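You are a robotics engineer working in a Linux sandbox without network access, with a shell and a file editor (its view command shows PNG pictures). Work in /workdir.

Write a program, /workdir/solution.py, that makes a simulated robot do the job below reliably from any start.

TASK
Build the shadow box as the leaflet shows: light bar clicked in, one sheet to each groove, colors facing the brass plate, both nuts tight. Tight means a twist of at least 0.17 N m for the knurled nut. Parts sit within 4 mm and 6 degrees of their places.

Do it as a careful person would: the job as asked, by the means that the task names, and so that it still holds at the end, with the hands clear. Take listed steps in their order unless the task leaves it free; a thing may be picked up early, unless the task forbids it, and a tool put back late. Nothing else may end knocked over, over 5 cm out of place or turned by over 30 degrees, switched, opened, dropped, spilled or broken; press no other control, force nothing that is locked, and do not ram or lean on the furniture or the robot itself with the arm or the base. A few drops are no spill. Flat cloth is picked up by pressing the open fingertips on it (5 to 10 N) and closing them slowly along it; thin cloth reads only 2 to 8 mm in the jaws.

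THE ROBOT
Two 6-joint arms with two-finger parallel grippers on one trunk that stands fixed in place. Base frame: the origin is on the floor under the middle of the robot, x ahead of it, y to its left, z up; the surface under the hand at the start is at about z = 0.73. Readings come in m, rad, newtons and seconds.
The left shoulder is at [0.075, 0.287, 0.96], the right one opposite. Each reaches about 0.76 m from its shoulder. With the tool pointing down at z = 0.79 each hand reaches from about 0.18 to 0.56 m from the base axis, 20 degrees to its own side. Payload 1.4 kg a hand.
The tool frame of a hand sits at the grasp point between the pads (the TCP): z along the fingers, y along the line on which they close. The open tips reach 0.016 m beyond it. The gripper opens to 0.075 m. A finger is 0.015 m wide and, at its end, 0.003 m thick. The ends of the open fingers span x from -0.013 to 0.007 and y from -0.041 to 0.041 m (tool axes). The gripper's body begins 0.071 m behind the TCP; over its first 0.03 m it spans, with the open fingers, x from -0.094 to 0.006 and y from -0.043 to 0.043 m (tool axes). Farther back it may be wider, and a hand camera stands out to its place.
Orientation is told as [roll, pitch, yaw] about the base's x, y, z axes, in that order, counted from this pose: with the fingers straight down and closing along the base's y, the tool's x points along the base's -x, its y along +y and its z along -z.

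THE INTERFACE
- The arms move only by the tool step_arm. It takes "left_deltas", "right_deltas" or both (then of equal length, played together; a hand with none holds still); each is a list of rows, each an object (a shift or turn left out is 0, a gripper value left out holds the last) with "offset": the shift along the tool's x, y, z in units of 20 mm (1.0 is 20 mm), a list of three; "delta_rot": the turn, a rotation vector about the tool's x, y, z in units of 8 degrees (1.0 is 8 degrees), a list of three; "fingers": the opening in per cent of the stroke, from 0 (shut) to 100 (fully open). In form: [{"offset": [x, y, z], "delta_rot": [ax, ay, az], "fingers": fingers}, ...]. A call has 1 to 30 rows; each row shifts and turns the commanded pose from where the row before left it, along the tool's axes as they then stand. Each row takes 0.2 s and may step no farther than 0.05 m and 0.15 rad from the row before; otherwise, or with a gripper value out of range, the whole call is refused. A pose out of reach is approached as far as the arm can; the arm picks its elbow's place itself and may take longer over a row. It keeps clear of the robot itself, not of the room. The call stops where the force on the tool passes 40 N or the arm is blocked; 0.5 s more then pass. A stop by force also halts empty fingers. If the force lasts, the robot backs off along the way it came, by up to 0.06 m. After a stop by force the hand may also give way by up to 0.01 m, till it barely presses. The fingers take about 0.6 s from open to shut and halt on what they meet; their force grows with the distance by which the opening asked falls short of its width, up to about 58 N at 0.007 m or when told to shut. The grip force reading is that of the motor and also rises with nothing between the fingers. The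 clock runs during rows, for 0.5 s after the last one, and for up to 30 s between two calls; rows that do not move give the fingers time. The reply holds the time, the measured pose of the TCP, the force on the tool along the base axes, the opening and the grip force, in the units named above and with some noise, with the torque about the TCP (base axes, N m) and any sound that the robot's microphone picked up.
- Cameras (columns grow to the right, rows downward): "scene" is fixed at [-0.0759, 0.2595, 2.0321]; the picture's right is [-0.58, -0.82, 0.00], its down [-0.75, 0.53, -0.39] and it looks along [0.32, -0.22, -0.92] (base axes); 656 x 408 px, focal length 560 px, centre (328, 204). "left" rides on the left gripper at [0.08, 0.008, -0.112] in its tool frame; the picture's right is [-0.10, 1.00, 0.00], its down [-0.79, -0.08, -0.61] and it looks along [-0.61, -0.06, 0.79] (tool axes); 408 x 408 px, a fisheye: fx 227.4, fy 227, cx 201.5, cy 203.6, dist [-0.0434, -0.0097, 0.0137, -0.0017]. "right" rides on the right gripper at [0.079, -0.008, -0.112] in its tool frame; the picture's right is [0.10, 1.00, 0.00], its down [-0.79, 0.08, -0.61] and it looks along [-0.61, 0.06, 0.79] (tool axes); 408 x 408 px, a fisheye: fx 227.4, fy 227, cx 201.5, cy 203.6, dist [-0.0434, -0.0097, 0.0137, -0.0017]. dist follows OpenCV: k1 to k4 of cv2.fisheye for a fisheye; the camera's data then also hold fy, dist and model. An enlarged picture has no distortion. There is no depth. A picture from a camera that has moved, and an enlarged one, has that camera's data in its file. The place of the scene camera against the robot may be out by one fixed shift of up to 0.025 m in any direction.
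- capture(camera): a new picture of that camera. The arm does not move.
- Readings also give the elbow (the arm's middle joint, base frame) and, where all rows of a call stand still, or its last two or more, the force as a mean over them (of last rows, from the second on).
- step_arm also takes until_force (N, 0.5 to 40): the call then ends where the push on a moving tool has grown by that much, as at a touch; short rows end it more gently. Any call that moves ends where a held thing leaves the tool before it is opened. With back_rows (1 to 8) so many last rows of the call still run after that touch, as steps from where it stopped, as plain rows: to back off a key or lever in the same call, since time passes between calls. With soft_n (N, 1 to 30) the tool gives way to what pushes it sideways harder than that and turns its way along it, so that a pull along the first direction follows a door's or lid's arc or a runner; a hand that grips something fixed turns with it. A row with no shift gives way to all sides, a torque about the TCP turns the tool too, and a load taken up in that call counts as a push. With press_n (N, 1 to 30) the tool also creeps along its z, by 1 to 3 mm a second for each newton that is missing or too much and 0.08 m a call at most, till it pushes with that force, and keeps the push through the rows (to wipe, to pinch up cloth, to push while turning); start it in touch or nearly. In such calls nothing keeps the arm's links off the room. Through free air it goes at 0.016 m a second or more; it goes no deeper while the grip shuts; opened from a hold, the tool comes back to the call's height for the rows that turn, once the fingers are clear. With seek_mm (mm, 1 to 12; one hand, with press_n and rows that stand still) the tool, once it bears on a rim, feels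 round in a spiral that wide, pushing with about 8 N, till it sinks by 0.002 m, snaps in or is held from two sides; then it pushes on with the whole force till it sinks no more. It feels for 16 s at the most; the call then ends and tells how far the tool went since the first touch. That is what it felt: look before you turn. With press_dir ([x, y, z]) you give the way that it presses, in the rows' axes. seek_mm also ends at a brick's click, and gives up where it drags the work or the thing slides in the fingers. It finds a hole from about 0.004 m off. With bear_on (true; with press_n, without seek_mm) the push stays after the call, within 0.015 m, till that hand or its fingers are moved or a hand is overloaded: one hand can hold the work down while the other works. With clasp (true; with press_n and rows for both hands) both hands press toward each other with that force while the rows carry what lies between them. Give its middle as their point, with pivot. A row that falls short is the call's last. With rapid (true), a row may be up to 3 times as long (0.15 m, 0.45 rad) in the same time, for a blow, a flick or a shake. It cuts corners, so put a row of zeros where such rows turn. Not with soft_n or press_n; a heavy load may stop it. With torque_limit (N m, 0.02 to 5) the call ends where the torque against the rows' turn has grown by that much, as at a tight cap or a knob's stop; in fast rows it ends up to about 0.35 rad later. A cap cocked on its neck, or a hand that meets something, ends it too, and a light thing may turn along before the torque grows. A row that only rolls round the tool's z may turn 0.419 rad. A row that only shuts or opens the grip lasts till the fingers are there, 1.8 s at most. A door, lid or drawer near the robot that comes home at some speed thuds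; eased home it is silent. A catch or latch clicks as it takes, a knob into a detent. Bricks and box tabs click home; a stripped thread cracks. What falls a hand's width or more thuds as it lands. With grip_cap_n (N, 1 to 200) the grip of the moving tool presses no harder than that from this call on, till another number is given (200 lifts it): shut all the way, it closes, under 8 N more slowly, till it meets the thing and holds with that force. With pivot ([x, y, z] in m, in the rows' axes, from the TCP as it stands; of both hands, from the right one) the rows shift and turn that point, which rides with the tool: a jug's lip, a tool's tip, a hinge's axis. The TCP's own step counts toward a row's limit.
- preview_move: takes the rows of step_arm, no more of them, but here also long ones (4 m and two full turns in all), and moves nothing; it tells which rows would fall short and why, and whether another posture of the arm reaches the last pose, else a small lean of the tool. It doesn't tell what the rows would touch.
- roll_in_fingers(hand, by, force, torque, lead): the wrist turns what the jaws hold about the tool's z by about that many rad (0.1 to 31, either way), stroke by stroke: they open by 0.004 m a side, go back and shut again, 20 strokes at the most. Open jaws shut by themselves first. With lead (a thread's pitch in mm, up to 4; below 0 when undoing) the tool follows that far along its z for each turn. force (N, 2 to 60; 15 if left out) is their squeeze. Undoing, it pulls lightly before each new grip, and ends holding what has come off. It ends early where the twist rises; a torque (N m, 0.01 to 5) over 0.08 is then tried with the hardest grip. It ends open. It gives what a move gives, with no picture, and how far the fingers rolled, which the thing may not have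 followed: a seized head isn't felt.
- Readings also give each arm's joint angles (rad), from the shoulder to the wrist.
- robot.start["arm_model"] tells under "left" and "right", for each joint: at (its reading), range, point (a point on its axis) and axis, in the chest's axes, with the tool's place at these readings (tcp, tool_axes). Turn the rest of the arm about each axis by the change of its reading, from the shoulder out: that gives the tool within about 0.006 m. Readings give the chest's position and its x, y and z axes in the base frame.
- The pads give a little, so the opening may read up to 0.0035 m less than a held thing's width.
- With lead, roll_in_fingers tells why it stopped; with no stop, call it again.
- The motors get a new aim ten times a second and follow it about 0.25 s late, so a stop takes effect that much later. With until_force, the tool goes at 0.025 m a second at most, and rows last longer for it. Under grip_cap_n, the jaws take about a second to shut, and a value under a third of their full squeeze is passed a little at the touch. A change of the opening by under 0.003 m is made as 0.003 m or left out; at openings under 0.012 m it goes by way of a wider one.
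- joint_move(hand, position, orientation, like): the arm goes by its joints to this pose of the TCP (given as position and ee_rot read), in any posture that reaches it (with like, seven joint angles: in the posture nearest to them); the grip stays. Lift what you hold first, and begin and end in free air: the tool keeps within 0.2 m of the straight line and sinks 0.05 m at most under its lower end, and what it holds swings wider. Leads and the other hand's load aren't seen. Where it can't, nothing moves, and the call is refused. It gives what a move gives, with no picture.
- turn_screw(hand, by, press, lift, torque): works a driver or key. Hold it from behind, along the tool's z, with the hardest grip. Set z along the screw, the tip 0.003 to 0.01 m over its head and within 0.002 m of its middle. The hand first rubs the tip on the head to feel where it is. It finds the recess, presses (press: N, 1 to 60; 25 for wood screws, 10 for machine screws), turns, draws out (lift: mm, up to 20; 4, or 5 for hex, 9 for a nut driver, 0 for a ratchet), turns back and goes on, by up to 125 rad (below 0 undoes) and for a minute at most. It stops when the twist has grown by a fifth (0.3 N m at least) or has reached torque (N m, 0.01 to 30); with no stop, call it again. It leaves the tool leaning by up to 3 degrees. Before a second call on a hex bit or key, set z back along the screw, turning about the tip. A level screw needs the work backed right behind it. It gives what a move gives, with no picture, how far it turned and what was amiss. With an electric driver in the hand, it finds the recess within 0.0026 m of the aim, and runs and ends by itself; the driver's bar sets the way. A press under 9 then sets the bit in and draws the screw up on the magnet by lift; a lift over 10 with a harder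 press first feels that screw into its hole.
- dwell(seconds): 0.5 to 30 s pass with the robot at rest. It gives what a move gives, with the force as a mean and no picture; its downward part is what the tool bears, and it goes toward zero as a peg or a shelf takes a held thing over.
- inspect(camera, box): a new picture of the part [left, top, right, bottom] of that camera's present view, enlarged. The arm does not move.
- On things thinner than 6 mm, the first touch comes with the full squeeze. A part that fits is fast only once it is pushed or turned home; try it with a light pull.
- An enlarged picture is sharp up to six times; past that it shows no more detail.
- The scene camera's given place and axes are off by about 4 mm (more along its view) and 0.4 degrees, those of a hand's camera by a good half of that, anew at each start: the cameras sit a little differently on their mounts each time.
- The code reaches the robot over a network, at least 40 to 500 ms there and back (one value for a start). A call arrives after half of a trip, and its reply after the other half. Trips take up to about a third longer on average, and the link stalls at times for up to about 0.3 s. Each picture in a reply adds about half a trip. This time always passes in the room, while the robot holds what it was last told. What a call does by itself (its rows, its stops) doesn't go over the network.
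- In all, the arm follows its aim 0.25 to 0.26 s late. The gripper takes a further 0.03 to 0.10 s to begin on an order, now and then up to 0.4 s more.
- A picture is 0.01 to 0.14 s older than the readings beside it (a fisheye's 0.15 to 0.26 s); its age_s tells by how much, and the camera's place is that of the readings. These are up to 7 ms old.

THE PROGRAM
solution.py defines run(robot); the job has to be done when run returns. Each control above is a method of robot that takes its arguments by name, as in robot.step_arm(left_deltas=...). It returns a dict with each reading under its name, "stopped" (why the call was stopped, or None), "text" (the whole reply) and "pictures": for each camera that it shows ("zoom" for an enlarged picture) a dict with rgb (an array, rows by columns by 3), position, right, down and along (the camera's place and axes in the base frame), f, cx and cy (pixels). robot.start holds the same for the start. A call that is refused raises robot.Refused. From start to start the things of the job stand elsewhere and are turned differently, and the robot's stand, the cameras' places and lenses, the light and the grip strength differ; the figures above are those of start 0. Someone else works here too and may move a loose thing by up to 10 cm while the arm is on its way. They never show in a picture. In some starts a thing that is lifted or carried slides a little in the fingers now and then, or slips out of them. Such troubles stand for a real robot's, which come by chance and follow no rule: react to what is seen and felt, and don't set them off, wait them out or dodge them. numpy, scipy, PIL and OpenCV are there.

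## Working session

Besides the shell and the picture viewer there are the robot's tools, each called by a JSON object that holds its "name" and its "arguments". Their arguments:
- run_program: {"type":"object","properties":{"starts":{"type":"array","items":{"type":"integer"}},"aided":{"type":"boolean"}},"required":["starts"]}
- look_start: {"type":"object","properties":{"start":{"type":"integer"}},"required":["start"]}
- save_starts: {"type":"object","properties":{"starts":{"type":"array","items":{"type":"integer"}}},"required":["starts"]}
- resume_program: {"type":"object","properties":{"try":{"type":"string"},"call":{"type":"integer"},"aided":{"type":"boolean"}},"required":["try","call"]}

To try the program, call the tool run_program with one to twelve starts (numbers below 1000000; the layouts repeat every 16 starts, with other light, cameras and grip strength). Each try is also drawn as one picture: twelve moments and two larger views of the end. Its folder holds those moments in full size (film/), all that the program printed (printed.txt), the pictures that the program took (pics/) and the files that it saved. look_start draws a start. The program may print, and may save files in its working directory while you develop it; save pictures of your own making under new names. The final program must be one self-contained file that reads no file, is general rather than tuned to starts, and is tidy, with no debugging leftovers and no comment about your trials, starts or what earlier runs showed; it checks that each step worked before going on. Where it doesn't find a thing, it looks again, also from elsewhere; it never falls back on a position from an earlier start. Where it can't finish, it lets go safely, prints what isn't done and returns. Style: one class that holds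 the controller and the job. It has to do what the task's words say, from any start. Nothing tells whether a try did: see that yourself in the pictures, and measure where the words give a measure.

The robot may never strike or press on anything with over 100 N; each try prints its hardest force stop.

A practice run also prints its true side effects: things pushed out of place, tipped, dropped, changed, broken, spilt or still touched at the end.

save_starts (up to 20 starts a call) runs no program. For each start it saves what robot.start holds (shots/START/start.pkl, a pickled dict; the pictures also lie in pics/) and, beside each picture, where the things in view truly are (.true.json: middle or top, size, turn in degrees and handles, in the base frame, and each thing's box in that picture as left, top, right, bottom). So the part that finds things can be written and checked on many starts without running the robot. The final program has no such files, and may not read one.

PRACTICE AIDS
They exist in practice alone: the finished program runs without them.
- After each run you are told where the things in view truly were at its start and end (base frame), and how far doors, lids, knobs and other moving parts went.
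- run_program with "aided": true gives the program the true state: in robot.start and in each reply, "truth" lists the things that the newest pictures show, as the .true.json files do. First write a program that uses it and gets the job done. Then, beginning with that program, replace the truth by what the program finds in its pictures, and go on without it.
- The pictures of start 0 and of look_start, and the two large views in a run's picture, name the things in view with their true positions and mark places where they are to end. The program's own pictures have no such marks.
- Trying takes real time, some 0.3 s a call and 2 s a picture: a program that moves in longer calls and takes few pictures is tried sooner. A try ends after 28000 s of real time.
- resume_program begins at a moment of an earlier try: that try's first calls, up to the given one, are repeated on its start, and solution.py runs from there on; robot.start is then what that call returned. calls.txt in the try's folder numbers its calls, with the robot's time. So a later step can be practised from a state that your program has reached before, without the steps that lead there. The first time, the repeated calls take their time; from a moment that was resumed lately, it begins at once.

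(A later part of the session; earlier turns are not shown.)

```bash
cd /workdir && cat src/c_vision.py src/d_filter.py
```

```text
# ---------------------------------------------------------------- pictures

def project(picture, points):
    """Pixels of points given in the camera's frame."""
    if "dist" in picture:
        radius = np.hypot(points[..., 0], points[..., 1]) + 1e-12
        angle = np.arctan2(radius, points[..., 2])
        scale = angle * np.polyval([*picture["dist"][::-1], 1], angle ** 2) / radius
    else:
        scale = 1 / np.maximum(points[..., 2], 1e-6)
    focal = picture["f"], picture.get("fy", picture["f"])
    return points[..., :2] * scale[..., None] * focal + (picture["cx"], picture["cy"])


def in_picture(picture, pixels, border=3):
    size = np.array(picture["rgb"].shape[1::-1])
    inside = ((pixels > border) & (pixels < size - border)).all(-1)
    if "dist" in picture:
        inside &= np.linalg.norm(pixels - size / 2, axis=-1) < 0.53 * size[0]
    return inside


def pick(image, pixels):
    grid = (pixels - 0.5).astype(np.float32)
    return cv2.remap(image, grid[..., 0], grid[..., 1], cv2.INTER_LINEAR,
                     borderMode=cv2.BORDER_REPLICATE)


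def tint(colours):
    """Colours as points that lie the closer together the more alike they look."""
    red, green, blue = np.moveaxis(np.asarray(colours, np.float32), -1, 0)
    total = red + green + blue + 30
    return np.stack([(red - green) / total, (green - blue) / total, 0.08 * np.log(total)], axis=-1)


def likeness(colours, wanted):
    tolerance = 0.035 + 0.2 * np.linalg.norm(tint(wanted)[:2])
    return np.exp(-0.5 * ((tint(colours) - tint(wanted)) ** 2).sum(-1) / tolerance ** 2)


def edge_fields(view):
    """For eight courses, how clearly an edge of that course passes near each pixel."""
    slopes = np.stack([cv2.Sobel(view, -1, 0, 1), cv2.Sobel(view, -1, 1, 0)], axis=-1) / 4
    brightness = view.mean(2) + 30
    fields = []
    for angle in np.arange(8) * np.pi / 8:
        across = slopes @ np.float32([-np.sin(angle), np.cos(angle)])
        along = slopes @ np.float32([np.cos(angle), np.sin(angle)])
        contrast = (np.linalg.norm(across, axis=2) - 2 * np.linalg.norm(along, axis=2)) / brightness
        contrast = cv2.GaussianBlur(contrast, (0, 0), 1).clip(0)
        field = cv2.dilate(contrast / (contrast + 0.08), np.ones((3, 3)))
        fields.append(cv2.GaussianBlur(field, (0, 0), 1))
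    return [field - 0.5 * cv2.blur(field, (25, 25)) for field in fields]


def template(form, rest):
    """A resting shape from above: marks on its edges, their courses, spots on it and round it."""
    edges = form.edges[(form.edges[:, 6:12].reshape(-1, 2, 3) @ rest[2, :3]).max(1) > 0.99]
    starts, ends = carry(rest, edges[:, :3]), carry(rest, edges[:, 3:6])
    run = np.r_[0, np.cumsum(np.linalg.norm(ends - starts, axis=1))]
    places = np.interp((np.arange(120) + 0.5) / 120 * run[-1], run, range(len(run)))
    which = places.astype(int)
    courses = (ends - starts)[which]
    marks = starts[which] + (places - which)[:, None] * courses
    top, half = Z * np.median(marks[:, 2]), np.ptp(marks, axis=0) / 2
    spots = top + half * [(x, y, 0) for x in np.linspace(-0.7, 0.7, 6) for y in both(0.4)]
    rim = COMPASS * (half + 7 * MM)
    halo = [top + rim[k] + np.outer(np.linspace(-0.4, 0.4, 5), rim[k - 1]) for k in range(4)]
    return marks, np.arctan2(courses[:, 1], courses[:, 0]), spots, halo


def screened(points, eye, planes):
    """Which points a convex piece hides from the eye."""
    start = points @ planes[:, :3].T + planes[:, 3] + 0.25 * MM
    slope = planes[:, :3] @ eye + planes[:, 3] + 0.25 * MM - start
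    share = -start / np.where(abs(slope) < 1e-12, 1e-12, slope)
    enters = np.where(slope < 0, share, 0).max(1, initial=0)
    leaves = np.where(slope >= 0, share, 1).min(1, initial=1)
    return enters < leaves


def edge_profiles(picture, marks, reach):
    """Strength (0 to 1) and slope of colour steps across each mark, at half-pixel steps."""
    steps = np.arange(-2 * reach - 1, 2 * reach + 2) / 2
    across = marks.pixels[:, None] + steps[:, None] * marks.normals[:, None]
    along = marks.normals[:, None, ::-1] * (-1.5, 1.5)
    strips = [pick(picture["smooth"], across + k * along) for k in (-1, 0, 1)]
    strip = sum(strips) / 3
    change = strip[:, 2:] - strip[:, :-2]
    slope = np.linalg.norm(change, axis=2)
    askew = np.linalg.norm(strips[2] - strips[0], axis=2)[:, 1:-1] / 3
    contrast = (slope - askew - picture["grain"]) / (strip[:, 1:-1].mean(2) + 30)
    strength = np.clip(contrast / 0.07, 0, None)
    strength = strength / (1 + strength)
    strength[change.sum(2) * marks.tones[:, None] > 0] *= 0.3
    peak = np.zeros_like(slope, bool)
    peak[:, 1:-1] = (slope[:, 1:-1] >= slope[:, 2:]) & (slope[:, 1:-1] > slope[:, :-2])
    return strength * peak * in_picture(picture, across[:, 1:-1], 1), slope


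def nearest_edges(strength, slope, spread):
    """Distance to the likeliest edge across each mark, and that edge's strength."""
    steps = (np.arange(strength.shape[1]) - strength.shape[1] // 2) / 2
    best = (strength * np.exp(-0.5 * (steps / spread) ** 2)).argmax(1).clip(1, len(steps) - 2)
    rows = np.arange(len(best))
    before, middle, after = (slope[rows, best + k] for k in (-1, 0, 1))
    shift = (before - after) / np.minimum(2 * (before - 2 * middle + after), -1e-6)
    return steps[best] + shift.clip(-0.5, 0.5) / 2, strength[rows, best]


def all_round(marks):
    """How well the marks lie on edges, with each of the four sides counted alike."""
    outward = np.sign((marks.normals * (marks.pixels - marks.pixels.mean(0))).sum(1))
    angles = np.arctan2(*marks.normals.T * outward)
    sides = np.round((angles - np.angle(np.exp(2j * angles).sum()) / 2) / (np.pi / 2)) % 4
    return np.mean([marks.hits[sides == k].sum() / ((sides == k).sum() + 0.5) for k in range(4)])


def likeliest_shift(strength, modes, rng):
    """Anneals a swarm over the uncertain directions; modes holds pixels per sigma."""
    sizes = np.sqrt((modes ** 2).mean(0))
    swarm = rng.normal(size=(1500, len(sizes))) * 1.3
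    swarm[0] = 0
    middle, rows = strength.shape[1] // 2, np.arange(len(strength)) * strength.shape[1]
    blur = max(sizes[0] / 2.5, 1.2)
    while True:
        width = int(4 * blur) + 1
        field = strength.copy()
        for k in range(1, width):
            fade = np.exp(-0.5 * (k / 2 / blur) ** 2)
            np.maximum(field[:, k:], strength[:, :-k] * fade, out=field[:, k:])
            np.maximum(field[:, :-k], strength[:, k:] * fade, out=field[:, :-k])
        cells = (swarm @ modes.T * 2 + middle + 0.5).astype(int).clip(0, 2 * middle)
        scores = field.ravel()[cells + rows].mean(1) - 0.002 * (swarm ** 2).sum(1)
        elite = swarm[np.argsort(-scores)[:100]]
        if blur < 0.8:
            return elite[0]
        swarm = np.repeat(elite, 12, axis=0)
        swarm += rng.normal(size=swarm.shape) * np.minimum(0.5 * blur / sizes, 0.6)
        swarm[:100] = elite
        blur /= 1.3


# ---------------------------------------------------------------- the job

# An arm's errors: joint zeros, sag per N m, its base, its camera's mount, and what is left.
ZERO, SAG, BASE, MOUNT, REST = (slice(6 * k, 6 * k + 6) for k in range(5))
REST_SPREAD = np.repeat([0.7 * MM, 0.2 * DEG], 3)
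ARM_SPREAD = np.r_[np.array([1, 1, 1, 2.5, 2.5, 2.5]) * DEG,
                   np.array([0.01, 0.1, 0.15, 0.6, 0.6, 0.01]) * DEG,
                   np.repeat([5 * MM, 0.6 * DEG], 3), np.repeat([2 * MM, 0.25 * DEG], 3), REST_SPREAD]
ARM_STRAY = ARM_SPREAD * np.repeat([0.1, 0.1, 0.1, 0, 2], 6)
# What makes an arm lag its aim, in the order of lag_terms.
OFFSET, WEIGHT = slice(6, 12), slice(14, 15)
LAG_SPREAD = np.r_[np.full(6, 0.3), np.repeat([1.5 * MM, 0.25 * DEG], 3), 0.04, 0.04, 0.5]
LAG_DRIFT = np.r_[np.full(6, 0.02), np.repeat([0.5 * MM, 0.1 * DEG], 3), 0.005, 0.005, 0.02]
# The shares of a shape's edges that a picture has to show: to follow it, and to find it anew.
FOUND, LIKELY, SURE, CLEAR = 0.48, 0.56, 0.7, 0.75
# A nut's pitch, the twist that makes it tight, what the joints add to that, and the push on it.
PITCH, TIGHT, WRIST_FRICTION, BEARING = 1 * MM, 0.17, 0.16, 10
AIM_SCATTER = np.repeat([0.5 * MM, 0.13 * DEG], 3)


def spread(x=0.05, y=0.05, z=0.05, roll=0.02, pitch=0.02, yaw=0.02):
    """Standard deviations of a pose, from millimetres and degrees."""
    return np.array([x * MM, y * MM, z * MM, roll * DEG, pitch * DEG, yaw * DEG])


class Setback(Exception):
    """A step has not worked; lost names the parts that may not be where they are thought to be."""

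    def __init__(self, message, *lost):
        super().__init__(message)
        self.lost = lost


class ShadowBoxJob:
    def __init__(self, robot):
        self.robot = robot
        self.rng = np.random.default_rng(0)
        self.parts = {}
        self.furniture = {"table": [(-1, -2, 0), (2, 2, TABLE)],
                          "shelf": [(-0.3, -0.44, 0.79), (SHELF_FRONT, 0.44, 0.875)],
                          "trunk": [(-0.3, -0.2, 0), (0.02, 0.2, 2)]}
        self.slid = dict.fromkeys(HANDS, 0.0)
        self.arms = {hand: SimpleNamespace(index=30 * k, errors=np.zeros(30), joints=None)
                     for k, hand in enumerate(HANDS)}
        self.covariance = np.diag(np.tile(ARM_SPREAD, 2) ** 2)
        self.note(robot.start)
        self.lenses = {hand: robot.start["pictures"][hand] for hand in HANDS}
        for hand, arm in self.arms.items():
            arm.mount = inverse(arm.read) @ self.given_camera(self.lenses[hand])
            arm.aim, arm.wish, arm.way, arm.push = arm.read, arm.joints, np.zeros(6), 0 * Z
            arm.lag, arm.trust = np.r_[np.ones(6), np.zeros(9)], np.diag(LAG_SPREAD ** 2)
        self.list_parts()

    # ------------------------------------------------------------ the model of the scene

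    def list_parts(self):
        """Enters all parts, with the place where the search for each is to begin."""
        self.put("plinth", spot(0.38, 0, TABLE), spread(), form=PLINTH)
        for hand, form, racks in (("left", PAPER_TRAY, PAPER_RACKS), ("right", WOOD_TRAY, WOOD_RACKS)):
            self.put(TRAYS[hand], spot(0.39, 0.3 * HANDS[hand], TABLE, -np.pi / 2), spread(), form=form)
            for name, rack in zip(RACKED[hand], racks):
                self.put(name, spot(*np.array(rack) * MM, TRAY_FLOOR),
                         spread(2, 0.5, 0.2, 2.5, 0.1, 0.5), TRAYS[hand], SHEET)
        for hand, rack in zip(HANDS, SIDE_RACKS):
            self.put(hand + " side", spot(*np.array(rack) * MM, TRAY_FLOOR),
                     spread(1, 3, 0.2, 0.2, 1.5, 1), "paper tray", SIDE)
        for name, form in LOOSE.items():
            self.put(name, spot(z=TRAY_FLOOR), spread(), "wood tray", form)
        self.missing = {*BASES, *LOOSE}

    def note(self, reply):
        """Takes in the readings; the farther an arm has gone, the less its last sight holds."""
        self.reply = reply
        for hand, arm in self.arms.items():
            angles = Rotation.from_euler("xyz", reply[hand + "_ee_rot"]).as_matrix()
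            arm.read = frame(reply[hand + "_position"], angles @ DOWN)
            arm.gap = reply[hand + "_finger_gap"]
            arm.force = np.array(reply[hand + "_force"])
            joints = solve(hand, arm.read)
            if arm.joints is not None:
                self.fade(arm, np.exp(-0.01 - np.linalg.norm(joints - arm.joints) / 0.8))
            arm.joints = joints

    def fade(self, arm, kept):
        rest = np.arange(30)[REST] + arm.index
        arm.errors[REST] *= kept
        self.covariance[rest] *= kept
        self.covariance[:, rest] *= kept
        self.covariance[rest, rest] += REST_SPREAD ** 2 * (1 - kept ** 2)

    @staticmethod
    def given_camera(picture):
        axes = np.array([picture["right"], picture["down"], picture["along"]]).T
        return frame(picture["position"], Rotation.from_matrix(axes).as_matrix())

    def put(self, name, pose, doubt, parent=None, form=None):
        """Enters a part anew, at a pose in its parent's frame: a part, a hand or the room."""
        if name not in self.parts:
            self.parts[name] = SimpleNamespace(index=len(self.covariance), form=form)
            self.covariance = np.pad(self.covariance, (0, 6))
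        part = self.parts[name]
        part.pose, part.parent = pose, parent
        own = np.arange(6) + part.index
        self.covariance[own] = self.covariance[:, own] = 0
        self.covariance[own, own] = doubt ** 2

    def loosen(self, name, doubt):
        """Adds doubt to a part's pose: in its own axes, or in the tool's if it is held."""
        part = self.parts[name]
        modes = adjoint(inverse(part.pose) if part.parent in HANDS else np.eye(4)) * doubt
        own = slice(part.index, part.index + 6)
        self.covariance[own, own] += modes @ modes.T

    def true_tool(self, hand, joints):
        """Where the tool truly is at these readings, and how that follows from the errors."""
        arm, base = self.arms[hand], frame(shoulder(hand))
        torques = gravity_torques(*chain(hand, joints))
        points, axes, tool = chain(hand, joints + arm.errors[ZERO] + arm.errors[SAG] * torques)
        tool = base @ nudge(arm.errors[BASE]) @ inverse(base) @ tool @ nudge(arm.errors[REST])
        slopes = np.zeros((6, len(self.covariance)))
        own = slopes[:, arm.index:arm.index + 30]
        own[:, ZERO] = np.c_[np.cross(points, axes), axes].T
        own[:, SAG] = own[:, ZERO] * torques
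        own[:, BASE], own[:, REST] = adjoint(base), adjoint(tool)
        return tool, slopes

    def locate(self, name):
        """Pose of a part or a tool in the room, with its slopes along the filter's state."""
        if name is None:
            return np.eye(4), np.zeros((6, len(self.covariance)))
        if name in self.arms:
            return self.true_tool(name, self.arms[name].joints)
        part = self.parts[name]
        pose, slopes = self.locate(part.parent)
        pose = pose @ part.pose
        slopes[:, part.index:part.index + 6] = adjoint(pose)
        return pose, slopes

    def where(self, name):
        return self.locate(name)[0]

    def camera(self, hand):
        arm = self.arms[hand]
        pose, slopes = self.locate(hand)
        pose = pose @ arm.mount @ nudge(arm.errors[MOUNT])
        slopes[:, arm.index:arm.index + 30][:, MOUNT] = adjoint(pose)
        return pose, slopes

    def state(self):
        return ({hand: arm.errors.copy() for hand, arm in self.arms.items()},
                {name: part.pose for name, part in self.parts.items()})

    def set_state(self, state, change):
        for hand, arm in self.arms.items():
            arm.errors = state[0][hand] + change[arm.index:arm.index + 30]
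        for name, part in self.parts.items():
            part.pose = state[1][name] @ nudge(change[part.index:part.index + 6])

    # ------------------------------------------------------------ seeing

    def photo(self, hand, points=None, margin=8):
        """A picture from a hand, enlarged about these points if any are given."""
        if points is None:
            picture = self.robot.capture(camera=hand)["pictures"][hand]
        else:
            lens = self.lenses[hand]
            pixels = project(lens, carry(inverse(self.camera(hand)[0]), points))
            size = np.array(lens["rgb"].shape[1::-1])
            pixels = pixels.clip(0.08 * size, 0.92 * size)
            middle = (pixels.min(0) + pixels.max(0)) / 2
            half = np.maximum(np.ptp(pixels, axis=0) / 2 + margin, 30)
            box = np.r_[middle - half, middle + half].clip(*np.outer((0.04, 0.96), np.tile(size, 2)))
            picture = self.robot.inspect(camera=hand, box=[int(v) for v in box])["pictures"]["zoom"]
        return self.develop(hand, picture)

    def develop(self, hand, picture):
        smooth = cv2.GaussianBlur(picture["rgb"].astype(np.float32), (0, 0), 0.6)
        grain = np.median(np.linalg.norm(smooth[:, 1:] - smooth[:, :-1], axis=2))
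        return dict(picture, hand=hand, smooth=smooth, grain=0.5 * grain + 0.3)

    def in_sight(self, points, eye, gone=None):
        """Which points no part and no hand hides."""
        seen = np.ones(len(points), bool)
        for name, form in self.things().items():
            back = inverse(self.where(name))
            own, own_eye = carry(back, points), carry(back, eye)
            for planes in form.planes * (name != gone):
                seen[seen] = ~screened(own[seen], own_eye, planes)
        return seen

    def marks_on(self, picture, names):
        """Points along the parts' edges that the picture should show."""
        camera = self.camera(picture["hand"])[0]
        found = []
        for number, name in enumerate(names):
            pose, edges = self.where(name), self.things()[name].edges
            to_camera = inverse(camera) @ pose
            rays = unit(inverse(to_camera)[:3, 3] - edges[:, :3])
            facing = np.c_[(edges[:, 6:9] * rays).sum(1), (edges[:, 9:12] * rays).sum(1)]
            outline = facing.prod(1) < 0
            shown = outline | (facing.min(1) > 0) & (edges[:, 12] == 0)
            ends = project(picture, carry(to_camera, edges[:, :6].reshape(-1, 2, 3)))
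            lengths = np.linalg.norm(ends[:, 1] - ends[:, 0], axis=1)
            counts = np.round(np.minimum(lengths / 5, 150) + 0.15).astype(int) * shown
            which = np.repeat(np.arange(len(edges)), counts)
            share = (np.arange(len(which)) - (np.cumsum(counts) - counts)[which] + 0.5) / counts[which]
            edges, course = edges[which], edges[which, 3:6] - edges[which, :3]
            own = edges[:, :3] + share[:, None] * course
            found.append(np.c_[carry(pose, own), own, unit(course), edges[:, 6:9] + edges[:, 9:12],
                               edges[:, 13] * outline[which], np.full(len(own), number), which, share])
        table = np.vstack(found)
        ahead = carry(inverse(camera), table[:, :3])
        table = table[in_picture(picture, project(picture, ahead)) & (ahead[:, 2] > 0.01)]
        table = table[self.in_sight(table[:, :3], camera[:3, 3])]
        return SimpleNamespace(own=table[:, 3:6], course=table[:, 6:9], outward=table[:, 9:12],
                               tone=table[:, 12], part=table[:, 13].astype(int), names=names,
                               edge=table[:, 14].astype(int), share=table[:, 15])

    def lay(self, picture, marks):
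        """Lays the marks over the picture; slopes tells how the state shifts them crosswise."""
        camera, camera_slopes = self.camera(picture["hand"])
        count = len(marks.own)
        marks.pixels, marks.normals = np.zeros((2, count, 2))
        marks.tones, marks.scales = np.zeros((2, count))
        marks.slopes = np.zeros((count, len(self.covariance)))
        for number, name in enumerate(marks.names):
            mine = marks.part == number
            pose, slopes = self.locate(name)
            points = carry(pose, marks.own[mine])
            pixels = project(picture, carry(inverse(camera), points))
            flow = np.stack([project(picture, carry(inverse(camera), points + 1e-5 * axis)) - pixels
                             for axis in np.eye(3)], axis=2) / 1e-5
            normals = unit(np.einsum("nij,nj->ni", flow, marks.course[mine] @ pose[:3, :3].T))
            normals = normals[:, ::-1] * (-1, 1)
            pull = np.einsum("ni,nij->nj", normals, flow)
            outward = (pull * (marks.outward[mine] @ pose[:3, :3].T)).sum(1)
            marks.pixels[mine], marks.normals[mine] = pixels, normals
            marks.tones[mine] = marks.tone[mine] * np.sign(outward)
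            marks.scales[mine] = np.linalg.norm(pull, axis=1)
            marks.slopes[mine] = np.c_[pull, np.cross(points, pull)] @ (slopes - camera_slopes)

    def match(self, picture, names):
        """Fits the named parts to a picture and returns the fit, without taking it over."""
        start, change = self.state(), np.zeros(len(self.covariance))
        values, vectors = np.linalg.eigh(self.covariance)
        root = vectors * np.sqrt(values.clip(0))
        fit = SimpleNamespace(start=start, change=change, covariance=self.covariance, quality=0.0,
                              first=0.0, likeness=0.0, evidence=-np.inf, count=0, surprise=0.0)
        marks = self.marks_on(picture, names)
        if len(marks.own) < 30:
            return fit
        self.lay(picture, marks)
        modes = marks.slopes @ root
        reach = int(min(3 * np.sqrt((modes ** 2).sum(1).max()) + 4, 90))
        _, sizes, ways = np.linalg.svd(modes, full_matrices=False)
        ways = ways[sizes > 0.5 * np.sqrt(len(modes))][:8]
        white = np.zeros(len(root))
        if len(ways):
            few = slice(None, None, len(modes) // 500 + 1)
            strength = edge_profiles(picture, marks, reach)[0]
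            white = likeliest_shift(strength[few], modes[few] @ ways.T, self.rng) @ ways
        for number, slack in enumerate((3.0, 2.0, 1.5, 1.0, 1.0)):
            self.set_state(start, root @ white)
            if number in (0, 2):
                marks = self.marks_on(picture, names)
            if len(marks.own) < 30:
                self.set_state(start, change)
                return fit
            self.lay(picture, marks)
            noise = np.hypot(0.35, 0.12 * MM * marks.scales)
            offsets, strength = nearest_edges(*edge_profiles(picture, marks, 7), 1.5 * slack * noise[:, None] / 0.5)
            modes, step = marks.slopes @ root, np.zeros(len(root))
            for _ in range(3):
                misses = (offsets - modes @ step) / (slack * noise)
                weights = strength / (1 + misses ** 2 / 2) ** 2 / (2.5 * noise) ** 2
                information = np.eye(len(root)) + modes.T @ (modes * weights[:, None])
                step = np.linalg.solve(information, modes.T @ (weights * offsets) - white)
            white = white + step
        misses = (offsets - modes @ step) / noise
        marks.hits = np.minimum(2 * strength, 1) * np.exp(-misses ** 2 / 4.5)
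        fit.change, fit.covariance = root @ white, root @ np.linalg.solve(information, root.T)
        first, others = marks.hits[marks.part == 0], marks.hits[marks.part > 0]
        fit.first = (first.sum() + 2) / (len(first) + 4)
        fit.quality = min(marks.hits.mean(), fit.first, (others.sum() + 10) / (len(others) + 10) + 0.1)
        fit.likeness = min(fit.quality, all_round(marks))
        fit.evidence = (marks.hits - 0.4).sum()
        fit.count, fit.surprise = len(misses), np.linalg.norm(white)
        fit.marks = marks
        self.set_state(start, change)
        return fit

    def adopt(self, fit):
        self.set_state(fit.start, fit.change)
        self.covariance = (fit.covariance + fit.covariance.T) / 2

    def match_astray(self, picture, names, strays=(), swing=0):
        """Like match, but for an arm and parts that are farther off, or a load that has swung."""
        state, covariance = self.state(), self.covariance.copy()
        own = np.arange(30) + self.arms[picture["hand"]].index
        self.covariance[own, own] += ARM_STRAY ** 2
        for name, doubt in strays:
            self.loosen(name, doubt)
        if swing:
            part = self.parts[names[0]]
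            part.pose = frame(TIP) @ spin(Y * swing * DEG) @ frame(-TIP) @ part.pose
        fit = self.match(picture, names)
        self.set_state(state, 0 * fit.change)
        self.covariance = covariance
        return fit

    def see(self, picture, *names, strays=()):
        """Updates the model if the named parts are in a picture; strays tell how they may be off."""
        best = self.match(picture, names)
        held = bool(strays) and names[0] in self.load("left") + self.load("right")
        guesses = [([], 0)] + [([stray], 0) for stray in strays]
        guesses += [(strays[:1], way * swing) for swing in (7, 14, 21, 28) * held for way in both(1)]
        for stray, swing in guesses:
            if best.first < SURE if swing else best.quality < CLEAR:
                fit = self.match_astray(picture, names, stray, swing)
                best = fit if fit.quality > best.quality + 0.05 else best
        if best.quality >= FOUND:
            self.adopt(best)
        return best.quality >= FOUND

    def outline(self, name, margin=0.0):
        corners = carry(self.where(name), self.parts[name].form.corners)
        return np.vstack(corners + margin * COMPASS[:, None])

    def look(self, hand, *names, about=None, strays=()):
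        """Takes an enlarged picture of parts and tells if they were found in it."""
        picture = self.photo(hand, self.outline(names[0], 0.015) if about is None else about)
        return self.see(picture, *names, strays=strays)

    def sight_fingers(self, hand):
        """The fingertips show how the camera sits on its mount."""
        self.grip(hand, 0.03)
        self.look(hand, hand, about=carry(self.where(hand), [(0, -0.025, 0.016), (0, 0.025, -0.02)]))
```

```bash
cd /workdir && cat src/e_motion.py src/f_plan.py src/g_find.py
```

```text
    # ------------------------------------------------------------ moving

    def joints_for(self, hand, pose):
        """The readings at which the tool truly stands at this pose."""
        errors, base = self.arms[hand].errors, frame(shoulder(hand))
        plain = base @ inverse(base @ nudge(errors[BASE])) @ pose @ inverse(nudge(errors[REST]))
        joints = solve(hand, plain) - errors[ZERO]
        return joints - errors[SAG] * gravity_torques(*chain(hand, joints))

    def reaches(self, hand, pose, room):
        return joint_room(self.joints_for(hand, pose)) > room

    def rows_to(self, hand, aim):
        arm = self.arms[hand]
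        step = twist_of(inverse(arm.aim) @ aim)
        count = int(max(np.linalg.norm(step[:3]) / 0.049, np.linalg.norm(step[3:]) / 0.148)) + 1
        arm.aim = aim
        return [{"offset": list(turn(-step[3:] * k / count) @ step[:3] / count / 0.02),
                 "delta_rot": list(step[3:] / count / (8 * DEG))} for k in range(count)]

    def play(self, hand, path, free=True, push=0 * Z, **limits):
        """Passes through joint readings, one a row, leading the soft joints by what they lag."""
        arm, rows = self.arms[hand], []
        start = arm.joints
        pushes = np.linspace(arm.push, push, min(len(path), 3) + 1)[1:]
        if free:
            arm.wish, arm.way = start, np.zeros(6)
        for count, joints in enumerate([*path, path[-1]]):
            arm.way, arm.wish = (arm.way + (joints - arm.wish) / 0.002).clip(-1, 1), joints
            arm.push = pushes[min(count, len(pushes) - 1)]
            strain = screws(hand, joints)[:3].T @ arm.push / STIFFNESS
            aim = joints + lag_terms(hand, joints, arm.way) @ arm.lag + strain
            rows += self.rows_to(hand, chain(hand, aim.clip(JOINT_LOW - 0.05, JOINT_HIGH - 0.005))[2])
        for k in range(0, len(rows), 30):
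            self.note(self.robot.step_arm(**{hand + "_deltas": rows[k:k + 30]}, **limits))
            if self.reply["stopped"] or "out of reach" in self.reply["text"]:
                self.lose_aim(hand)
                raise Setback(f"the {hand} arm has stopped: {self.reply['stopped'] or 'out of reach'}")
        if free:
            self.learn_lag(hand, np.linalg.norm(arm.joints - start))

    def lose_aim(self, hand):
        """The robot has cut a move short, and aims the arm at about where it stands."""
        arm = self.arms[hand]
        arm.aim, arm.wish, arm.way, arm.push = arm.read, arm.joints, np.zeros(6), 0 * Z
        self.unlearn(hand, OFFSET, 0.0, 2 * LAG_SPREAD[OFFSET])
        if not self.reply["stopped"]:
            arm.aim = chain(hand, arm.joints + lag_terms(hand, arm.joints, arm.way) @ arm.lag)[2]

    def unlearn(self, hand, terms, value, doubt):
        arm, terms = self.arms[hand], np.arange(len(LAG_SPREAD))[terms]
        arm.lag[terms] = value
        arm.trust[terms] = arm.trust[:, terms] = 0
        arm.trust[terms, terms] = doubt ** 2

    def learn_lag(self, hand, way_gone):
        """Each joint that has just slid shows how far it lags."""
        arm = self.arms[hand]
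        slid = abs(arm.way) == 1
        terms = lag_terms(hand, arm.joints, arm.way)[slid]
        surprise = (solve(hand, arm.aim) - arm.joints)[slid] - terms @ arm.lag
        scatter = terms[:, OFFSET] * AIM_SCATTER
        arm.trust += np.diag(LAG_DRIFT ** 2) * (0.2 + min(way_gone / 0.3, 2))
        expected = terms @ arm.trust @ terms.T + scatter @ scatter.T + np.eye(slid.sum()) * 0.0012 ** 2
        expected *= max(1, surprise @ np.linalg.solve(expected, surprise) / 15)
        gain = np.linalg.solve(expected, terms @ arm.trust).T
        arm.lag += gain @ surprise
        arm.trust -= gain @ terms @ arm.trust

    def glide(self, hand, *poses, pace=0.012, free=True, **options):
        """Moves the tool along straight lines; in contact it goes on from where it was told to be."""
        arm, path = self.arms[hand], []
        last = self.true_tool(hand, arm.joints if free else arm.wish)[0]
        for pose in poses:
            step = twist_of(inverse(last) @ pose)
            length = max(np.linalg.norm(step[:3]), 0.25 * np.linalg.norm(step[3:]), 1e-6)
            shares = np.linspace(0, 1, int(length / pace) + 2)[1:]
            if free and pose is poses[-1]:
                easing = 1 - np.array([6, 3, 1.2, 0.3]) * MM / length
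                shares = np.union1d(shares, easing[easing > 1 - shares[0]])
            path += [self.joints_for(hand, between(last, pose, share)) for share in shares]
            last = pose
        self.play(hand, path, free, **options)

    def swing(self, hand, *postures, pace=0.1):
        """Moves by the joints, starting and ending each leg gently."""
        path = [self.arms[hand].joints]
        for goal in postures:
            count = int(np.linalg.norm(goal - path[-1]) / pace) + 3
            speeds = np.minimum(np.minimum(np.arange(count) + 1, count - np.arange(count)), 3)
            path += list(path[-1] + np.outer(np.cumsum(speeds) / speeds.sum(), goal - path[-1]))
        self.play(hand, path[1:])

    def grip(self, hand, gap, **options):
        rows = [{"fingers": float(np.clip(gap / 0.075 * 100, 0, 100))}]
        self.note(self.robot.step_arm(**{hand + "_deltas": rows}, **options))
        return self.arms[hand].gap

    # ------------------------------------------------------------ keeping clear

    def things(self):
        """The shapes of both hands and of all parts."""
        forms = {hand: hand_shape(round(arm.gap / MM)) for hand, arm in self.arms.items()}
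        forms.update({name: part.form for name, part in self.parts.items()
                      if not self.missing & {name, part.parent}})
        return forms

    def load(self, bearer):
        """The parts that a hand or a part is known to bear."""
        return [name for name, part in self.parts.items()
                if part.parent == bearer and name not in self.missing]

    def gauge(self, hand, gap=None, ignore=(), laden=True):
        """A function that tells how much room the arm has, beyond its doubt, at some readings."""
        other, load = OTHER[hand], self.load(hand)
        links = arm_points(other, self.arms[other].joints)
        unseen = [[(0, -2, 0), (2, 2, TABLE + 0.18)]] * bool(self.missing & set(BASES))
        fixed = np.array([*self.furniture.values(), *unseen, *zip(links - 0.05, links + 0.05)])
        world = [(np.eye(4), fixed)]
        for name, form in self.things().items():
            if name not in (hand, *load, *ignore):
                world.append((inverse(self.where(name)), form.boxes + np.c_[both(0.02 * (name == other))].T))
        body = [hand_shape(round((self.arms[hand].gap if gap is None else gap) / MM)).skin]
        body += [carry(self.parts[name].pose, self.parts[name].form.skin) for name in load if laden]
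        body = np.vstack(body)
        margins = np.r_[0.5 * MM + 0.04 * np.linalg.norm(body - TIP, axis=1), np.full(len(links), 0.045)]

        def clearance(joints):
            points = np.vstack([carry(self.true_tool(hand, joints)[0], body), arm_points(hand, joints)])
            upper_arm = np.linspace(shoulder(hand) - 0.04 * Z, chain(hand, joints)[0][2], 6)
            least = min(0.03, cdist(points[:len(body):5], upper_arm).min() - 0.06)
            for back, boxes in world:
                own = carry(back, points)
                near = outside(own, boxes[:, 0].min(0), boxes[:, 1].max(0)) < margins + least
                if near.any():
                    gaps = outside(own[near, None], boxes[:, 0], boxes[:, 1]).min(1)
                    least = min(least, (gaps - margins[near]).min())
            return least
        return clearance

    def best_pose(self, hand, options, gap=None, ignore=(), spare=0.0):
        """Of options (cost, poses to be reached), the number of the one with the most room."""
        clearance = self.gauge(hand, gap, ignore, laden=False)
        postures = [[self.joints_for(hand, pose) for pose in poses] for _, poses in options]
        costs = [cost + np.exp(-min(map(joint_room, joints)) / (4 * DEG))
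                 for (cost, _), joints in zip(options, postures)]
        best, least = None, np.inf
        for number in np.argsort(costs):
            cost = costs[number]
            for joints in postures[number]:
                if cost < least:
                    cost += np.exp((spare - clearance(joints)) / (2 * MM))
            if cost < least:
                best, least = number, cost
        return best, least

    def route(self, hand, goal):
        """Postures that lead to the goal through free air, from a lazily checked road map."""
        start, clearance = self.arms[hand].joints, self.gauge(hand)
        ends = [(chain(hand, joints)[2], clearance(joints)) for joints in (start, goal)]

        def free(joints):
            tool = chain(hand, joints)[2]
            needs = [room + 0.15 * np.linalg.norm(tool[:3, 3] - pose[:3, 3]) for pose, room in ends]
            return clearance(joints) > min(12 * MM, *needs) - 1.5 * MM

        nodes, checked = [start, goal], {}
        for count in (0, 20, 60, 200):
            for share in self.rng.uniform(-0.4, 1.4, count).clip(0, 1):
                pose = chain(hand, start + share * (goal - start))[2]
                pose[:3, 3] += Z * self.rng.uniform(0, 0.16) + self.rng.normal(size=3) * self.rng.uniform(0, 0.08)
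                joints = solve(hand, pose).clip(JOINT_LOW + 0.05, JOINT_HIGH - 0.05)
                if free(joints):
                    nodes.append(joints)
            lengths = np.linalg.norm(np.array(nodes)[:, None] - nodes, axis=2) + 0.05
            for _ in range(3 * count + 1):
                for (a, b), passable in checked.items():
                    lengths[a, b] *= passable
                before = dijkstra(lengths, indices=1, return_predecessors=True)[1]
                if before[0] < 0:
                    break
                way = [0]
                while way[-1] != 1:
                    way.append(before[way[-1]])
                for a, b in zip(way, way[1:]):
                    if (a, b) not in checked:
                        steps = np.linspace(nodes[a], nodes[b], int(lengths[a, b] / 0.035) + 2)
                        checked[a, b] = checked[b, a] = all(map(free, self.rng.permutation(steps)))
                    if not checked[a, b]:
                        break
                else:
                    return [nodes[k] for k in way[1:]]
        raise Setback(f"the {hand} arm finds no free way")

    def come_clear(self, hand):
        """Draws a hand that is in among things straight up, as far as it needs and reaches."""
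        clearance, start = self.gauge(hand), self.where(hand)
        for height in np.arange(0, 0.16, 0.01):
            joints = self.joints_for(hand, lifted(start, height))
            if clearance(joints) > 0 or joint_room(joints) < 0.05:
                break
        if height > 0:
            self.glide(hand, lifted(start, height))

    def travel(self, hand, pose):
        goal = self.joints_for(hand, pose).clip(JOINT_LOW + 0.02, JOINT_HIGH - 0.02)
        if self.gauge(hand)(goal) < -0.02:
            raise Setback(f"something is in the {hand} arm's way")
        if abs(goal - self.arms[hand].joints).max() > 0.03:
            self.come_clear(hand)
            self.swing(hand, *self.route(hand, goal))

    def park(self, hand):
        side = HANDS[hand]
        self.travel(hand, frame((0.21, 0.44 * side, 1.02), pointing(40 * DEG * side, 10 * DEG)))

    def park_both(self):
        for hand in HANDS:
            self.park(hand)

    def watch(self, hand, points, yaws):
        """Sets a free hand's camera to see some points, facing one of these ways if it can."""
        arm, options = self.arms[hand], []
        self.grip(hand, 0.075)
        for (rank, yaw), tilt, distance in product(enumerate(yaws), (0, 15, 30, 45), (0.23, 0.29, 0.36)):
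            target = arm.mount[:3, 3] + distance * turn(-Y * 22 * DEG) @ Z
            pose = frame(points.mean(0), pointing(yaw * DEG, tilt * DEG)) @ frame(-target)
            if self.reaches(hand, pose, 0):
                hidden = 1 - self.in_sight(points, carry(pose, arm.mount[:3, 3]), hand).mean()
                options.append((5 * hidden + 0.1 * rank + 4 * distance - tilt / 100, [pose]))
        for _ in range(min(4, len(options))):
            number, cost = self.best_pose(hand, options, spare=0.015)
            with suppress(Setback):
                if cost < 8:
                    self.travel(hand, options.pop(number)[1][0])
                    return True
        return False

    # ------------------------------------------------------------ finding

    def likely_poses(self, picture, form, rest, middle, reach):
        """Poses of a resting shape within reach of a point that suit a picture, best first."""
        step, back = 1.5 * MM, inverse(self.camera(picture["hand"])[0])
        marks, courses, spots, halo = template(form, rest)
        span, rim = int(reach / step), int(np.linalg.norm(marks, axis=1).max() / step) + 8
        grid = (np.moveaxis(np.indices([2 * (span + rim) + 1] * 2), 0, -1) - span - rim) * step

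        @lru_cache(maxsize=None)
        def layers(height):
            points = np.dstack([grid, np.full(grid.shape[:2], height * MM)]) + middle
            pixels = project(picture, carry(back, points))
            view, shown = pick(picture["smooth"], pixels), in_picture(picture, pixels, 4)
            colour = likeness(view, form.colour) if form.colour else 0
            return [layer * shown for layer in (*edge_fields(view), colour)]

        def mean(points, yaw, kinds=repeat(8)):
            cells = np.round(points @ turn(Z * yaw)[:2].T / step).astype(int) + rim
            return sum(layers(round(z / MM))[kind][i:i + 2 * span:2, j:j + 2 * span:2] / len(points)
                       for (i, j), z, kind in zip(cells, points[:, 2], kinds))

        yaws = np.arange(0, 360, 4) * DEG
        scores = np.array([mean(marks, yaw, np.round((courses + yaw) / np.pi * 8).astype(int) % 8)
                           + mean(spots, yaw) - 0.6 * np.max([mean(side, yaw) for side in halo], 0)
                           for yaw in yaws])
        while True:
            k, i, j = np.unravel_index(scores.argmax(), scores.shape)
            yield spot(*middle + np.array([2 * i - span, 2 * j - span, 0]) * step, yaws[k]) @ rest
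            alike = abs(np.sin(yaws - yaws[k])) * rim * step < 0.04
            scores[alike, max(i - 5, 0):i + 6, max(j - 5, 0):j + 6] = -1

    def suppose(self, hand, name, pose):
        """Enters a part where a hand's camera shows it, so that it shares that camera's error."""
        self.put(name, pose, spread(12 if self.parts[name].form is BAR else 4, 4, 0.3, yaw=2.5))
        camera, slopes = self.camera(hand)
        ray, flow = (pose - camera)[:3, 3], adjoint(frame(-pose[:3, 3])) @ slopes
        mixing, index = np.eye(len(self.covariance)), self.parts[name].index
        own = mixing[index:index + 6]
        own += np.vstack([flow[:3] - np.outer(ray / ray[2], flow[2]), np.outer(Z, flow[5])])
        own[:] = adjoint(frame(rotation=pose[:3, :3].T)) @ own
        self.covariance = mixing @ self.covariance @ mixing.T

    def either_way(self, hand, name, pose):
        """The better fit of a part to a close-up: at this pose, or turned half round."""
        self.suppose(hand, name, pose)
        points = self.outline(name, 0.02)
        picture, middle, fits = self.photo(hand, points), frame((points.min(0) + points.max(0)) / 2), []
        for way in (0, np.pi):
            self.suppose(hand, name, middle @ spot(yaw=way) @ inverse(middle) @ pose)
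            fits.append(self.match(picture, self.woodwork(name)))
        return max(fits, key=lambda fit: fit.evidence)

    def woodwork(self, base, *but):
        """A part with the wooden parts that it bears."""
        return [base] + [name for name in self.load(base)
                         if self.parts[name].form.colour == WALNUT and name not in but]

    def ground(self, name, point):
        """The height of the broad top that a part would stand on at a point, and whose it is."""
        tops = [(TABLE, None)]
        for other, form in self.things().items():
            if name in LOOSE and other != name and other in (*BASES, "lid"):
                pose, (low, high) = self.where(other), form.boxes[0]
                if outside(carry(inverse(pose), point)[:2], low[:2], high[:2]) < 0:
                    tops.append((pose[2, 3] + high[2], other))
        return max(tops, key=lambda top: top[0])

    def taken(self, point, but):
        """Tells if some other part is at a point."""
        return any(outside(carry(inverse(self.where(name)), point), *box) < 3 * MM
                   for name, form in self.things().items() if name != but for box in form.boxes)

    def pick_out(self, hand, name, last, reach):
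        """Searches a hand's view for a part about its last pose; returns the best fit."""
        form, middle = self.parts[name].form, np.r_[last[:2, 3], self.ground(name, last[:3, 3])[0]]
        picture = self.photo(hand, None if name in BASES else middle + reach * COMPASS)
        guesses = zip(*[self.likely_poses(picture, form, rest, middle, reach) for rest in form.rests])
        settled, fits = lifted(last, middle[2] - carry(last, form.corners)[:, 2].min()), []
        for poses in islice(linked([[settled]], guesses), 9):
            for pose in poses:
                centre = carry(pose, form.boxes[0].mean(0))
                rise = self.ground(name, centre)[0] - middle[2]
                if name in BASES or not self.taken(centre + rise * Z, name):
                    fits.append(self.either_way(hand, name, lifted(pose, rise)))
            if any(fit.likeness > SURE for fit in fits):
                break
        return max(fits, key=lambda fit: fit.likeness, default=None)

    def hover(self, hand, point, yaw=90, back=0.03):
        """Holds a hand's camera high over a point, as near as the arm gets."""
        self.park(OTHER[hand])
        self.grip(hand, 0)
        for share, height, tilt in product(np.linspace(0, 0.6, 16), (1.0, 0.96), (-8, 2)):
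            axes = pointing(-yaw * DEG * HANDS[hand], tilt * DEG)
            place = np.maximum(point + back * axes[:, 0], (0.25, -1, height))
            pose = frame(place + share * (shoulder(hand) + 0.2 * X - place) * (1, 1, 0), axes)
            if self.reaches(hand, pose, 0.1):
                return self.travel(hand, pose)
        raise Setback(f"the {hand} arm does not reach there")

    def find(self, hand, name):
        """Looks down on a part's last place from several sides, ever more widely."""
        last, pose, parent = self.where(name), self.parts[name].pose, self.parts[name].parent
        for yaw, back, reach in ((90, 0.03, 0.16), (40, 0.03, 0.18), (90, 0.11, 0.26), (0, 0.05, 0.26)):
            with suppress(Setback):
                self.hover(hand, last[:3, 3], yaw, back)
            self.missing.discard(name)
            fit = self.pick_out(hand, name, last, reach)
            if fit and fit.likeness > LIKELY:
                self.adopt(fit)
                bearer = self.ground(name, self.outline(name).mean(0))[1]
                if bearer in TRAYS.values():
                    self.attach(name, bearer, spread(1.5, 1.5, 0.3, yaw=1))
                return
            self.put(name, pose, spread(), parent)
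            self.missing.add(name)
        raise Setback(f"the {name} is not to be found")

    def find_front(self, hand, name):
        """Looks at a long side of a part, which shows which way it faces."""
        pose, (low, high) = self.where(name), self.parts[name].form.boxes[0]
        across, yaw = np.cross(Z, pose[:3, 0]) @ pose[:3, :3], heading(pose) / DEG
        spots = [(low + high) / 2 + (high - low) * (a * X + b * across)
                 for a in (-0.2, 0, 0.2) for b in both(0.52)]
        if not self.watch(hand, carry(pose, spots), np.c_[fan(yaw - 90, 60), fan(yaw + 90, 60)].ravel()):
            raise Setback(f"the front of the {name} is not to be seen", name)
        self.adopt(self.either_way(hand, name, pose))

    def find_trays(self):
        for hand, tray in TRAYS.items():
            if tray in self.missing:
                self.find(hand, tray)
                for name in LOOSE:
                    if name in self.missing and self.parts[name].parent == tray:
                        with suppress(Setback):
                            self.find(hand, name)

    def nearer_hand(self, name):
        """The hand that is nearer to a part, a free one first."""
        y = self.where(name)[1, 3]
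        return min(HANDS, key=lambda hand: len(self.load(hand)) - HANDS[hand] * y)

    def find_plinth(self):
        if "plinth" in self.missing:
            hand = self.nearer_hand("plinth")
            self.find(hand, "plinth")
            self.find_front(hand, "plinth")
            self.park(hand)

    def calibrate(self, hand):
        """Shows a hand the plinth from two sides, which tells how its arm errs."""
        views = 0
        for yaw in (90, 20, 55, 0):
            self.hover(hand, self.where("plinth")[:3, 3], yaw)
            fits = [self.match(self.photo(hand, self.outline("plinth", margin)), ["plinth"])
                    for margin in (0.05, 0.03, 0.01)]
            fit = max(fits, key=lambda fit: fit.likeness)
            if fit.likeness > LIKELY:
                self.adopt(fit)
            views += self.look(hand, "plinth")
            if views == 2:
                return
        raise Setback(f"the {hand} camera does not see the plinth", "plinth")

    def survey(self):
        """Finds all things, first the plinth, whose clear edges show best how the arms err."""
        for hand in HANDS:
            self.sight_fingers(hand)
            self.park(hand)
        self.find("right", "plinth")
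        self.calibrate("right")
        self.calibrate("left")
        self.find_trays()
        x, y, _ = self.middle = np.mean([self.where(tray)[:3, 3] for tray in TRAYS.values()], 0)
        self.furniture["leaflet"] = [(x + 0.225, y - 0.3, 0), (x + 0.5, y + 0.3, 1.0)]
        self.park_both()
        self.find_front(self.nearer_hand("plinth"), "plinth")

    def begin(self, hand, name):
        """Finds what is missing of the things that a step needs, and parks the other hand."""
        self.find_trays()
        self.find_plinth()
        if name in self.missing:
            self.find(hand, name)
        self.park(OTHER[hand])

    def sort_sheets(self, hand):
        """Tells the sheets in a tray apart by their colours."""
        names, misfits = RACKED[hand], []
        self.watch(hand, np.vstack([carry(self.where(name), SHEET_BORDER) for name in names]), fan(0, 45))
        for name in names:
            picture = self.photo(hand, self.outline(name))
            self.see(picture, name)
            camera, points = self.camera(hand)[0], carry(self.where(name), SHEET_BORDER)
            pixels = project(picture, carry(inverse(camera), points))
            shown = self.in_sight(points, camera[:3, 3]) & in_picture(picture, pixels)
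            colours = pick(picture["smooth"], pixels[None])[0]
            misfits.append([-likeness(colours, SHEETS[other])[shown].sum() for other in names])
        order = linear_sum_assignment(misfits)[1]
        self.parts.update(zip([names[k] for k in order], [self.parts[name] for name in names]))
```

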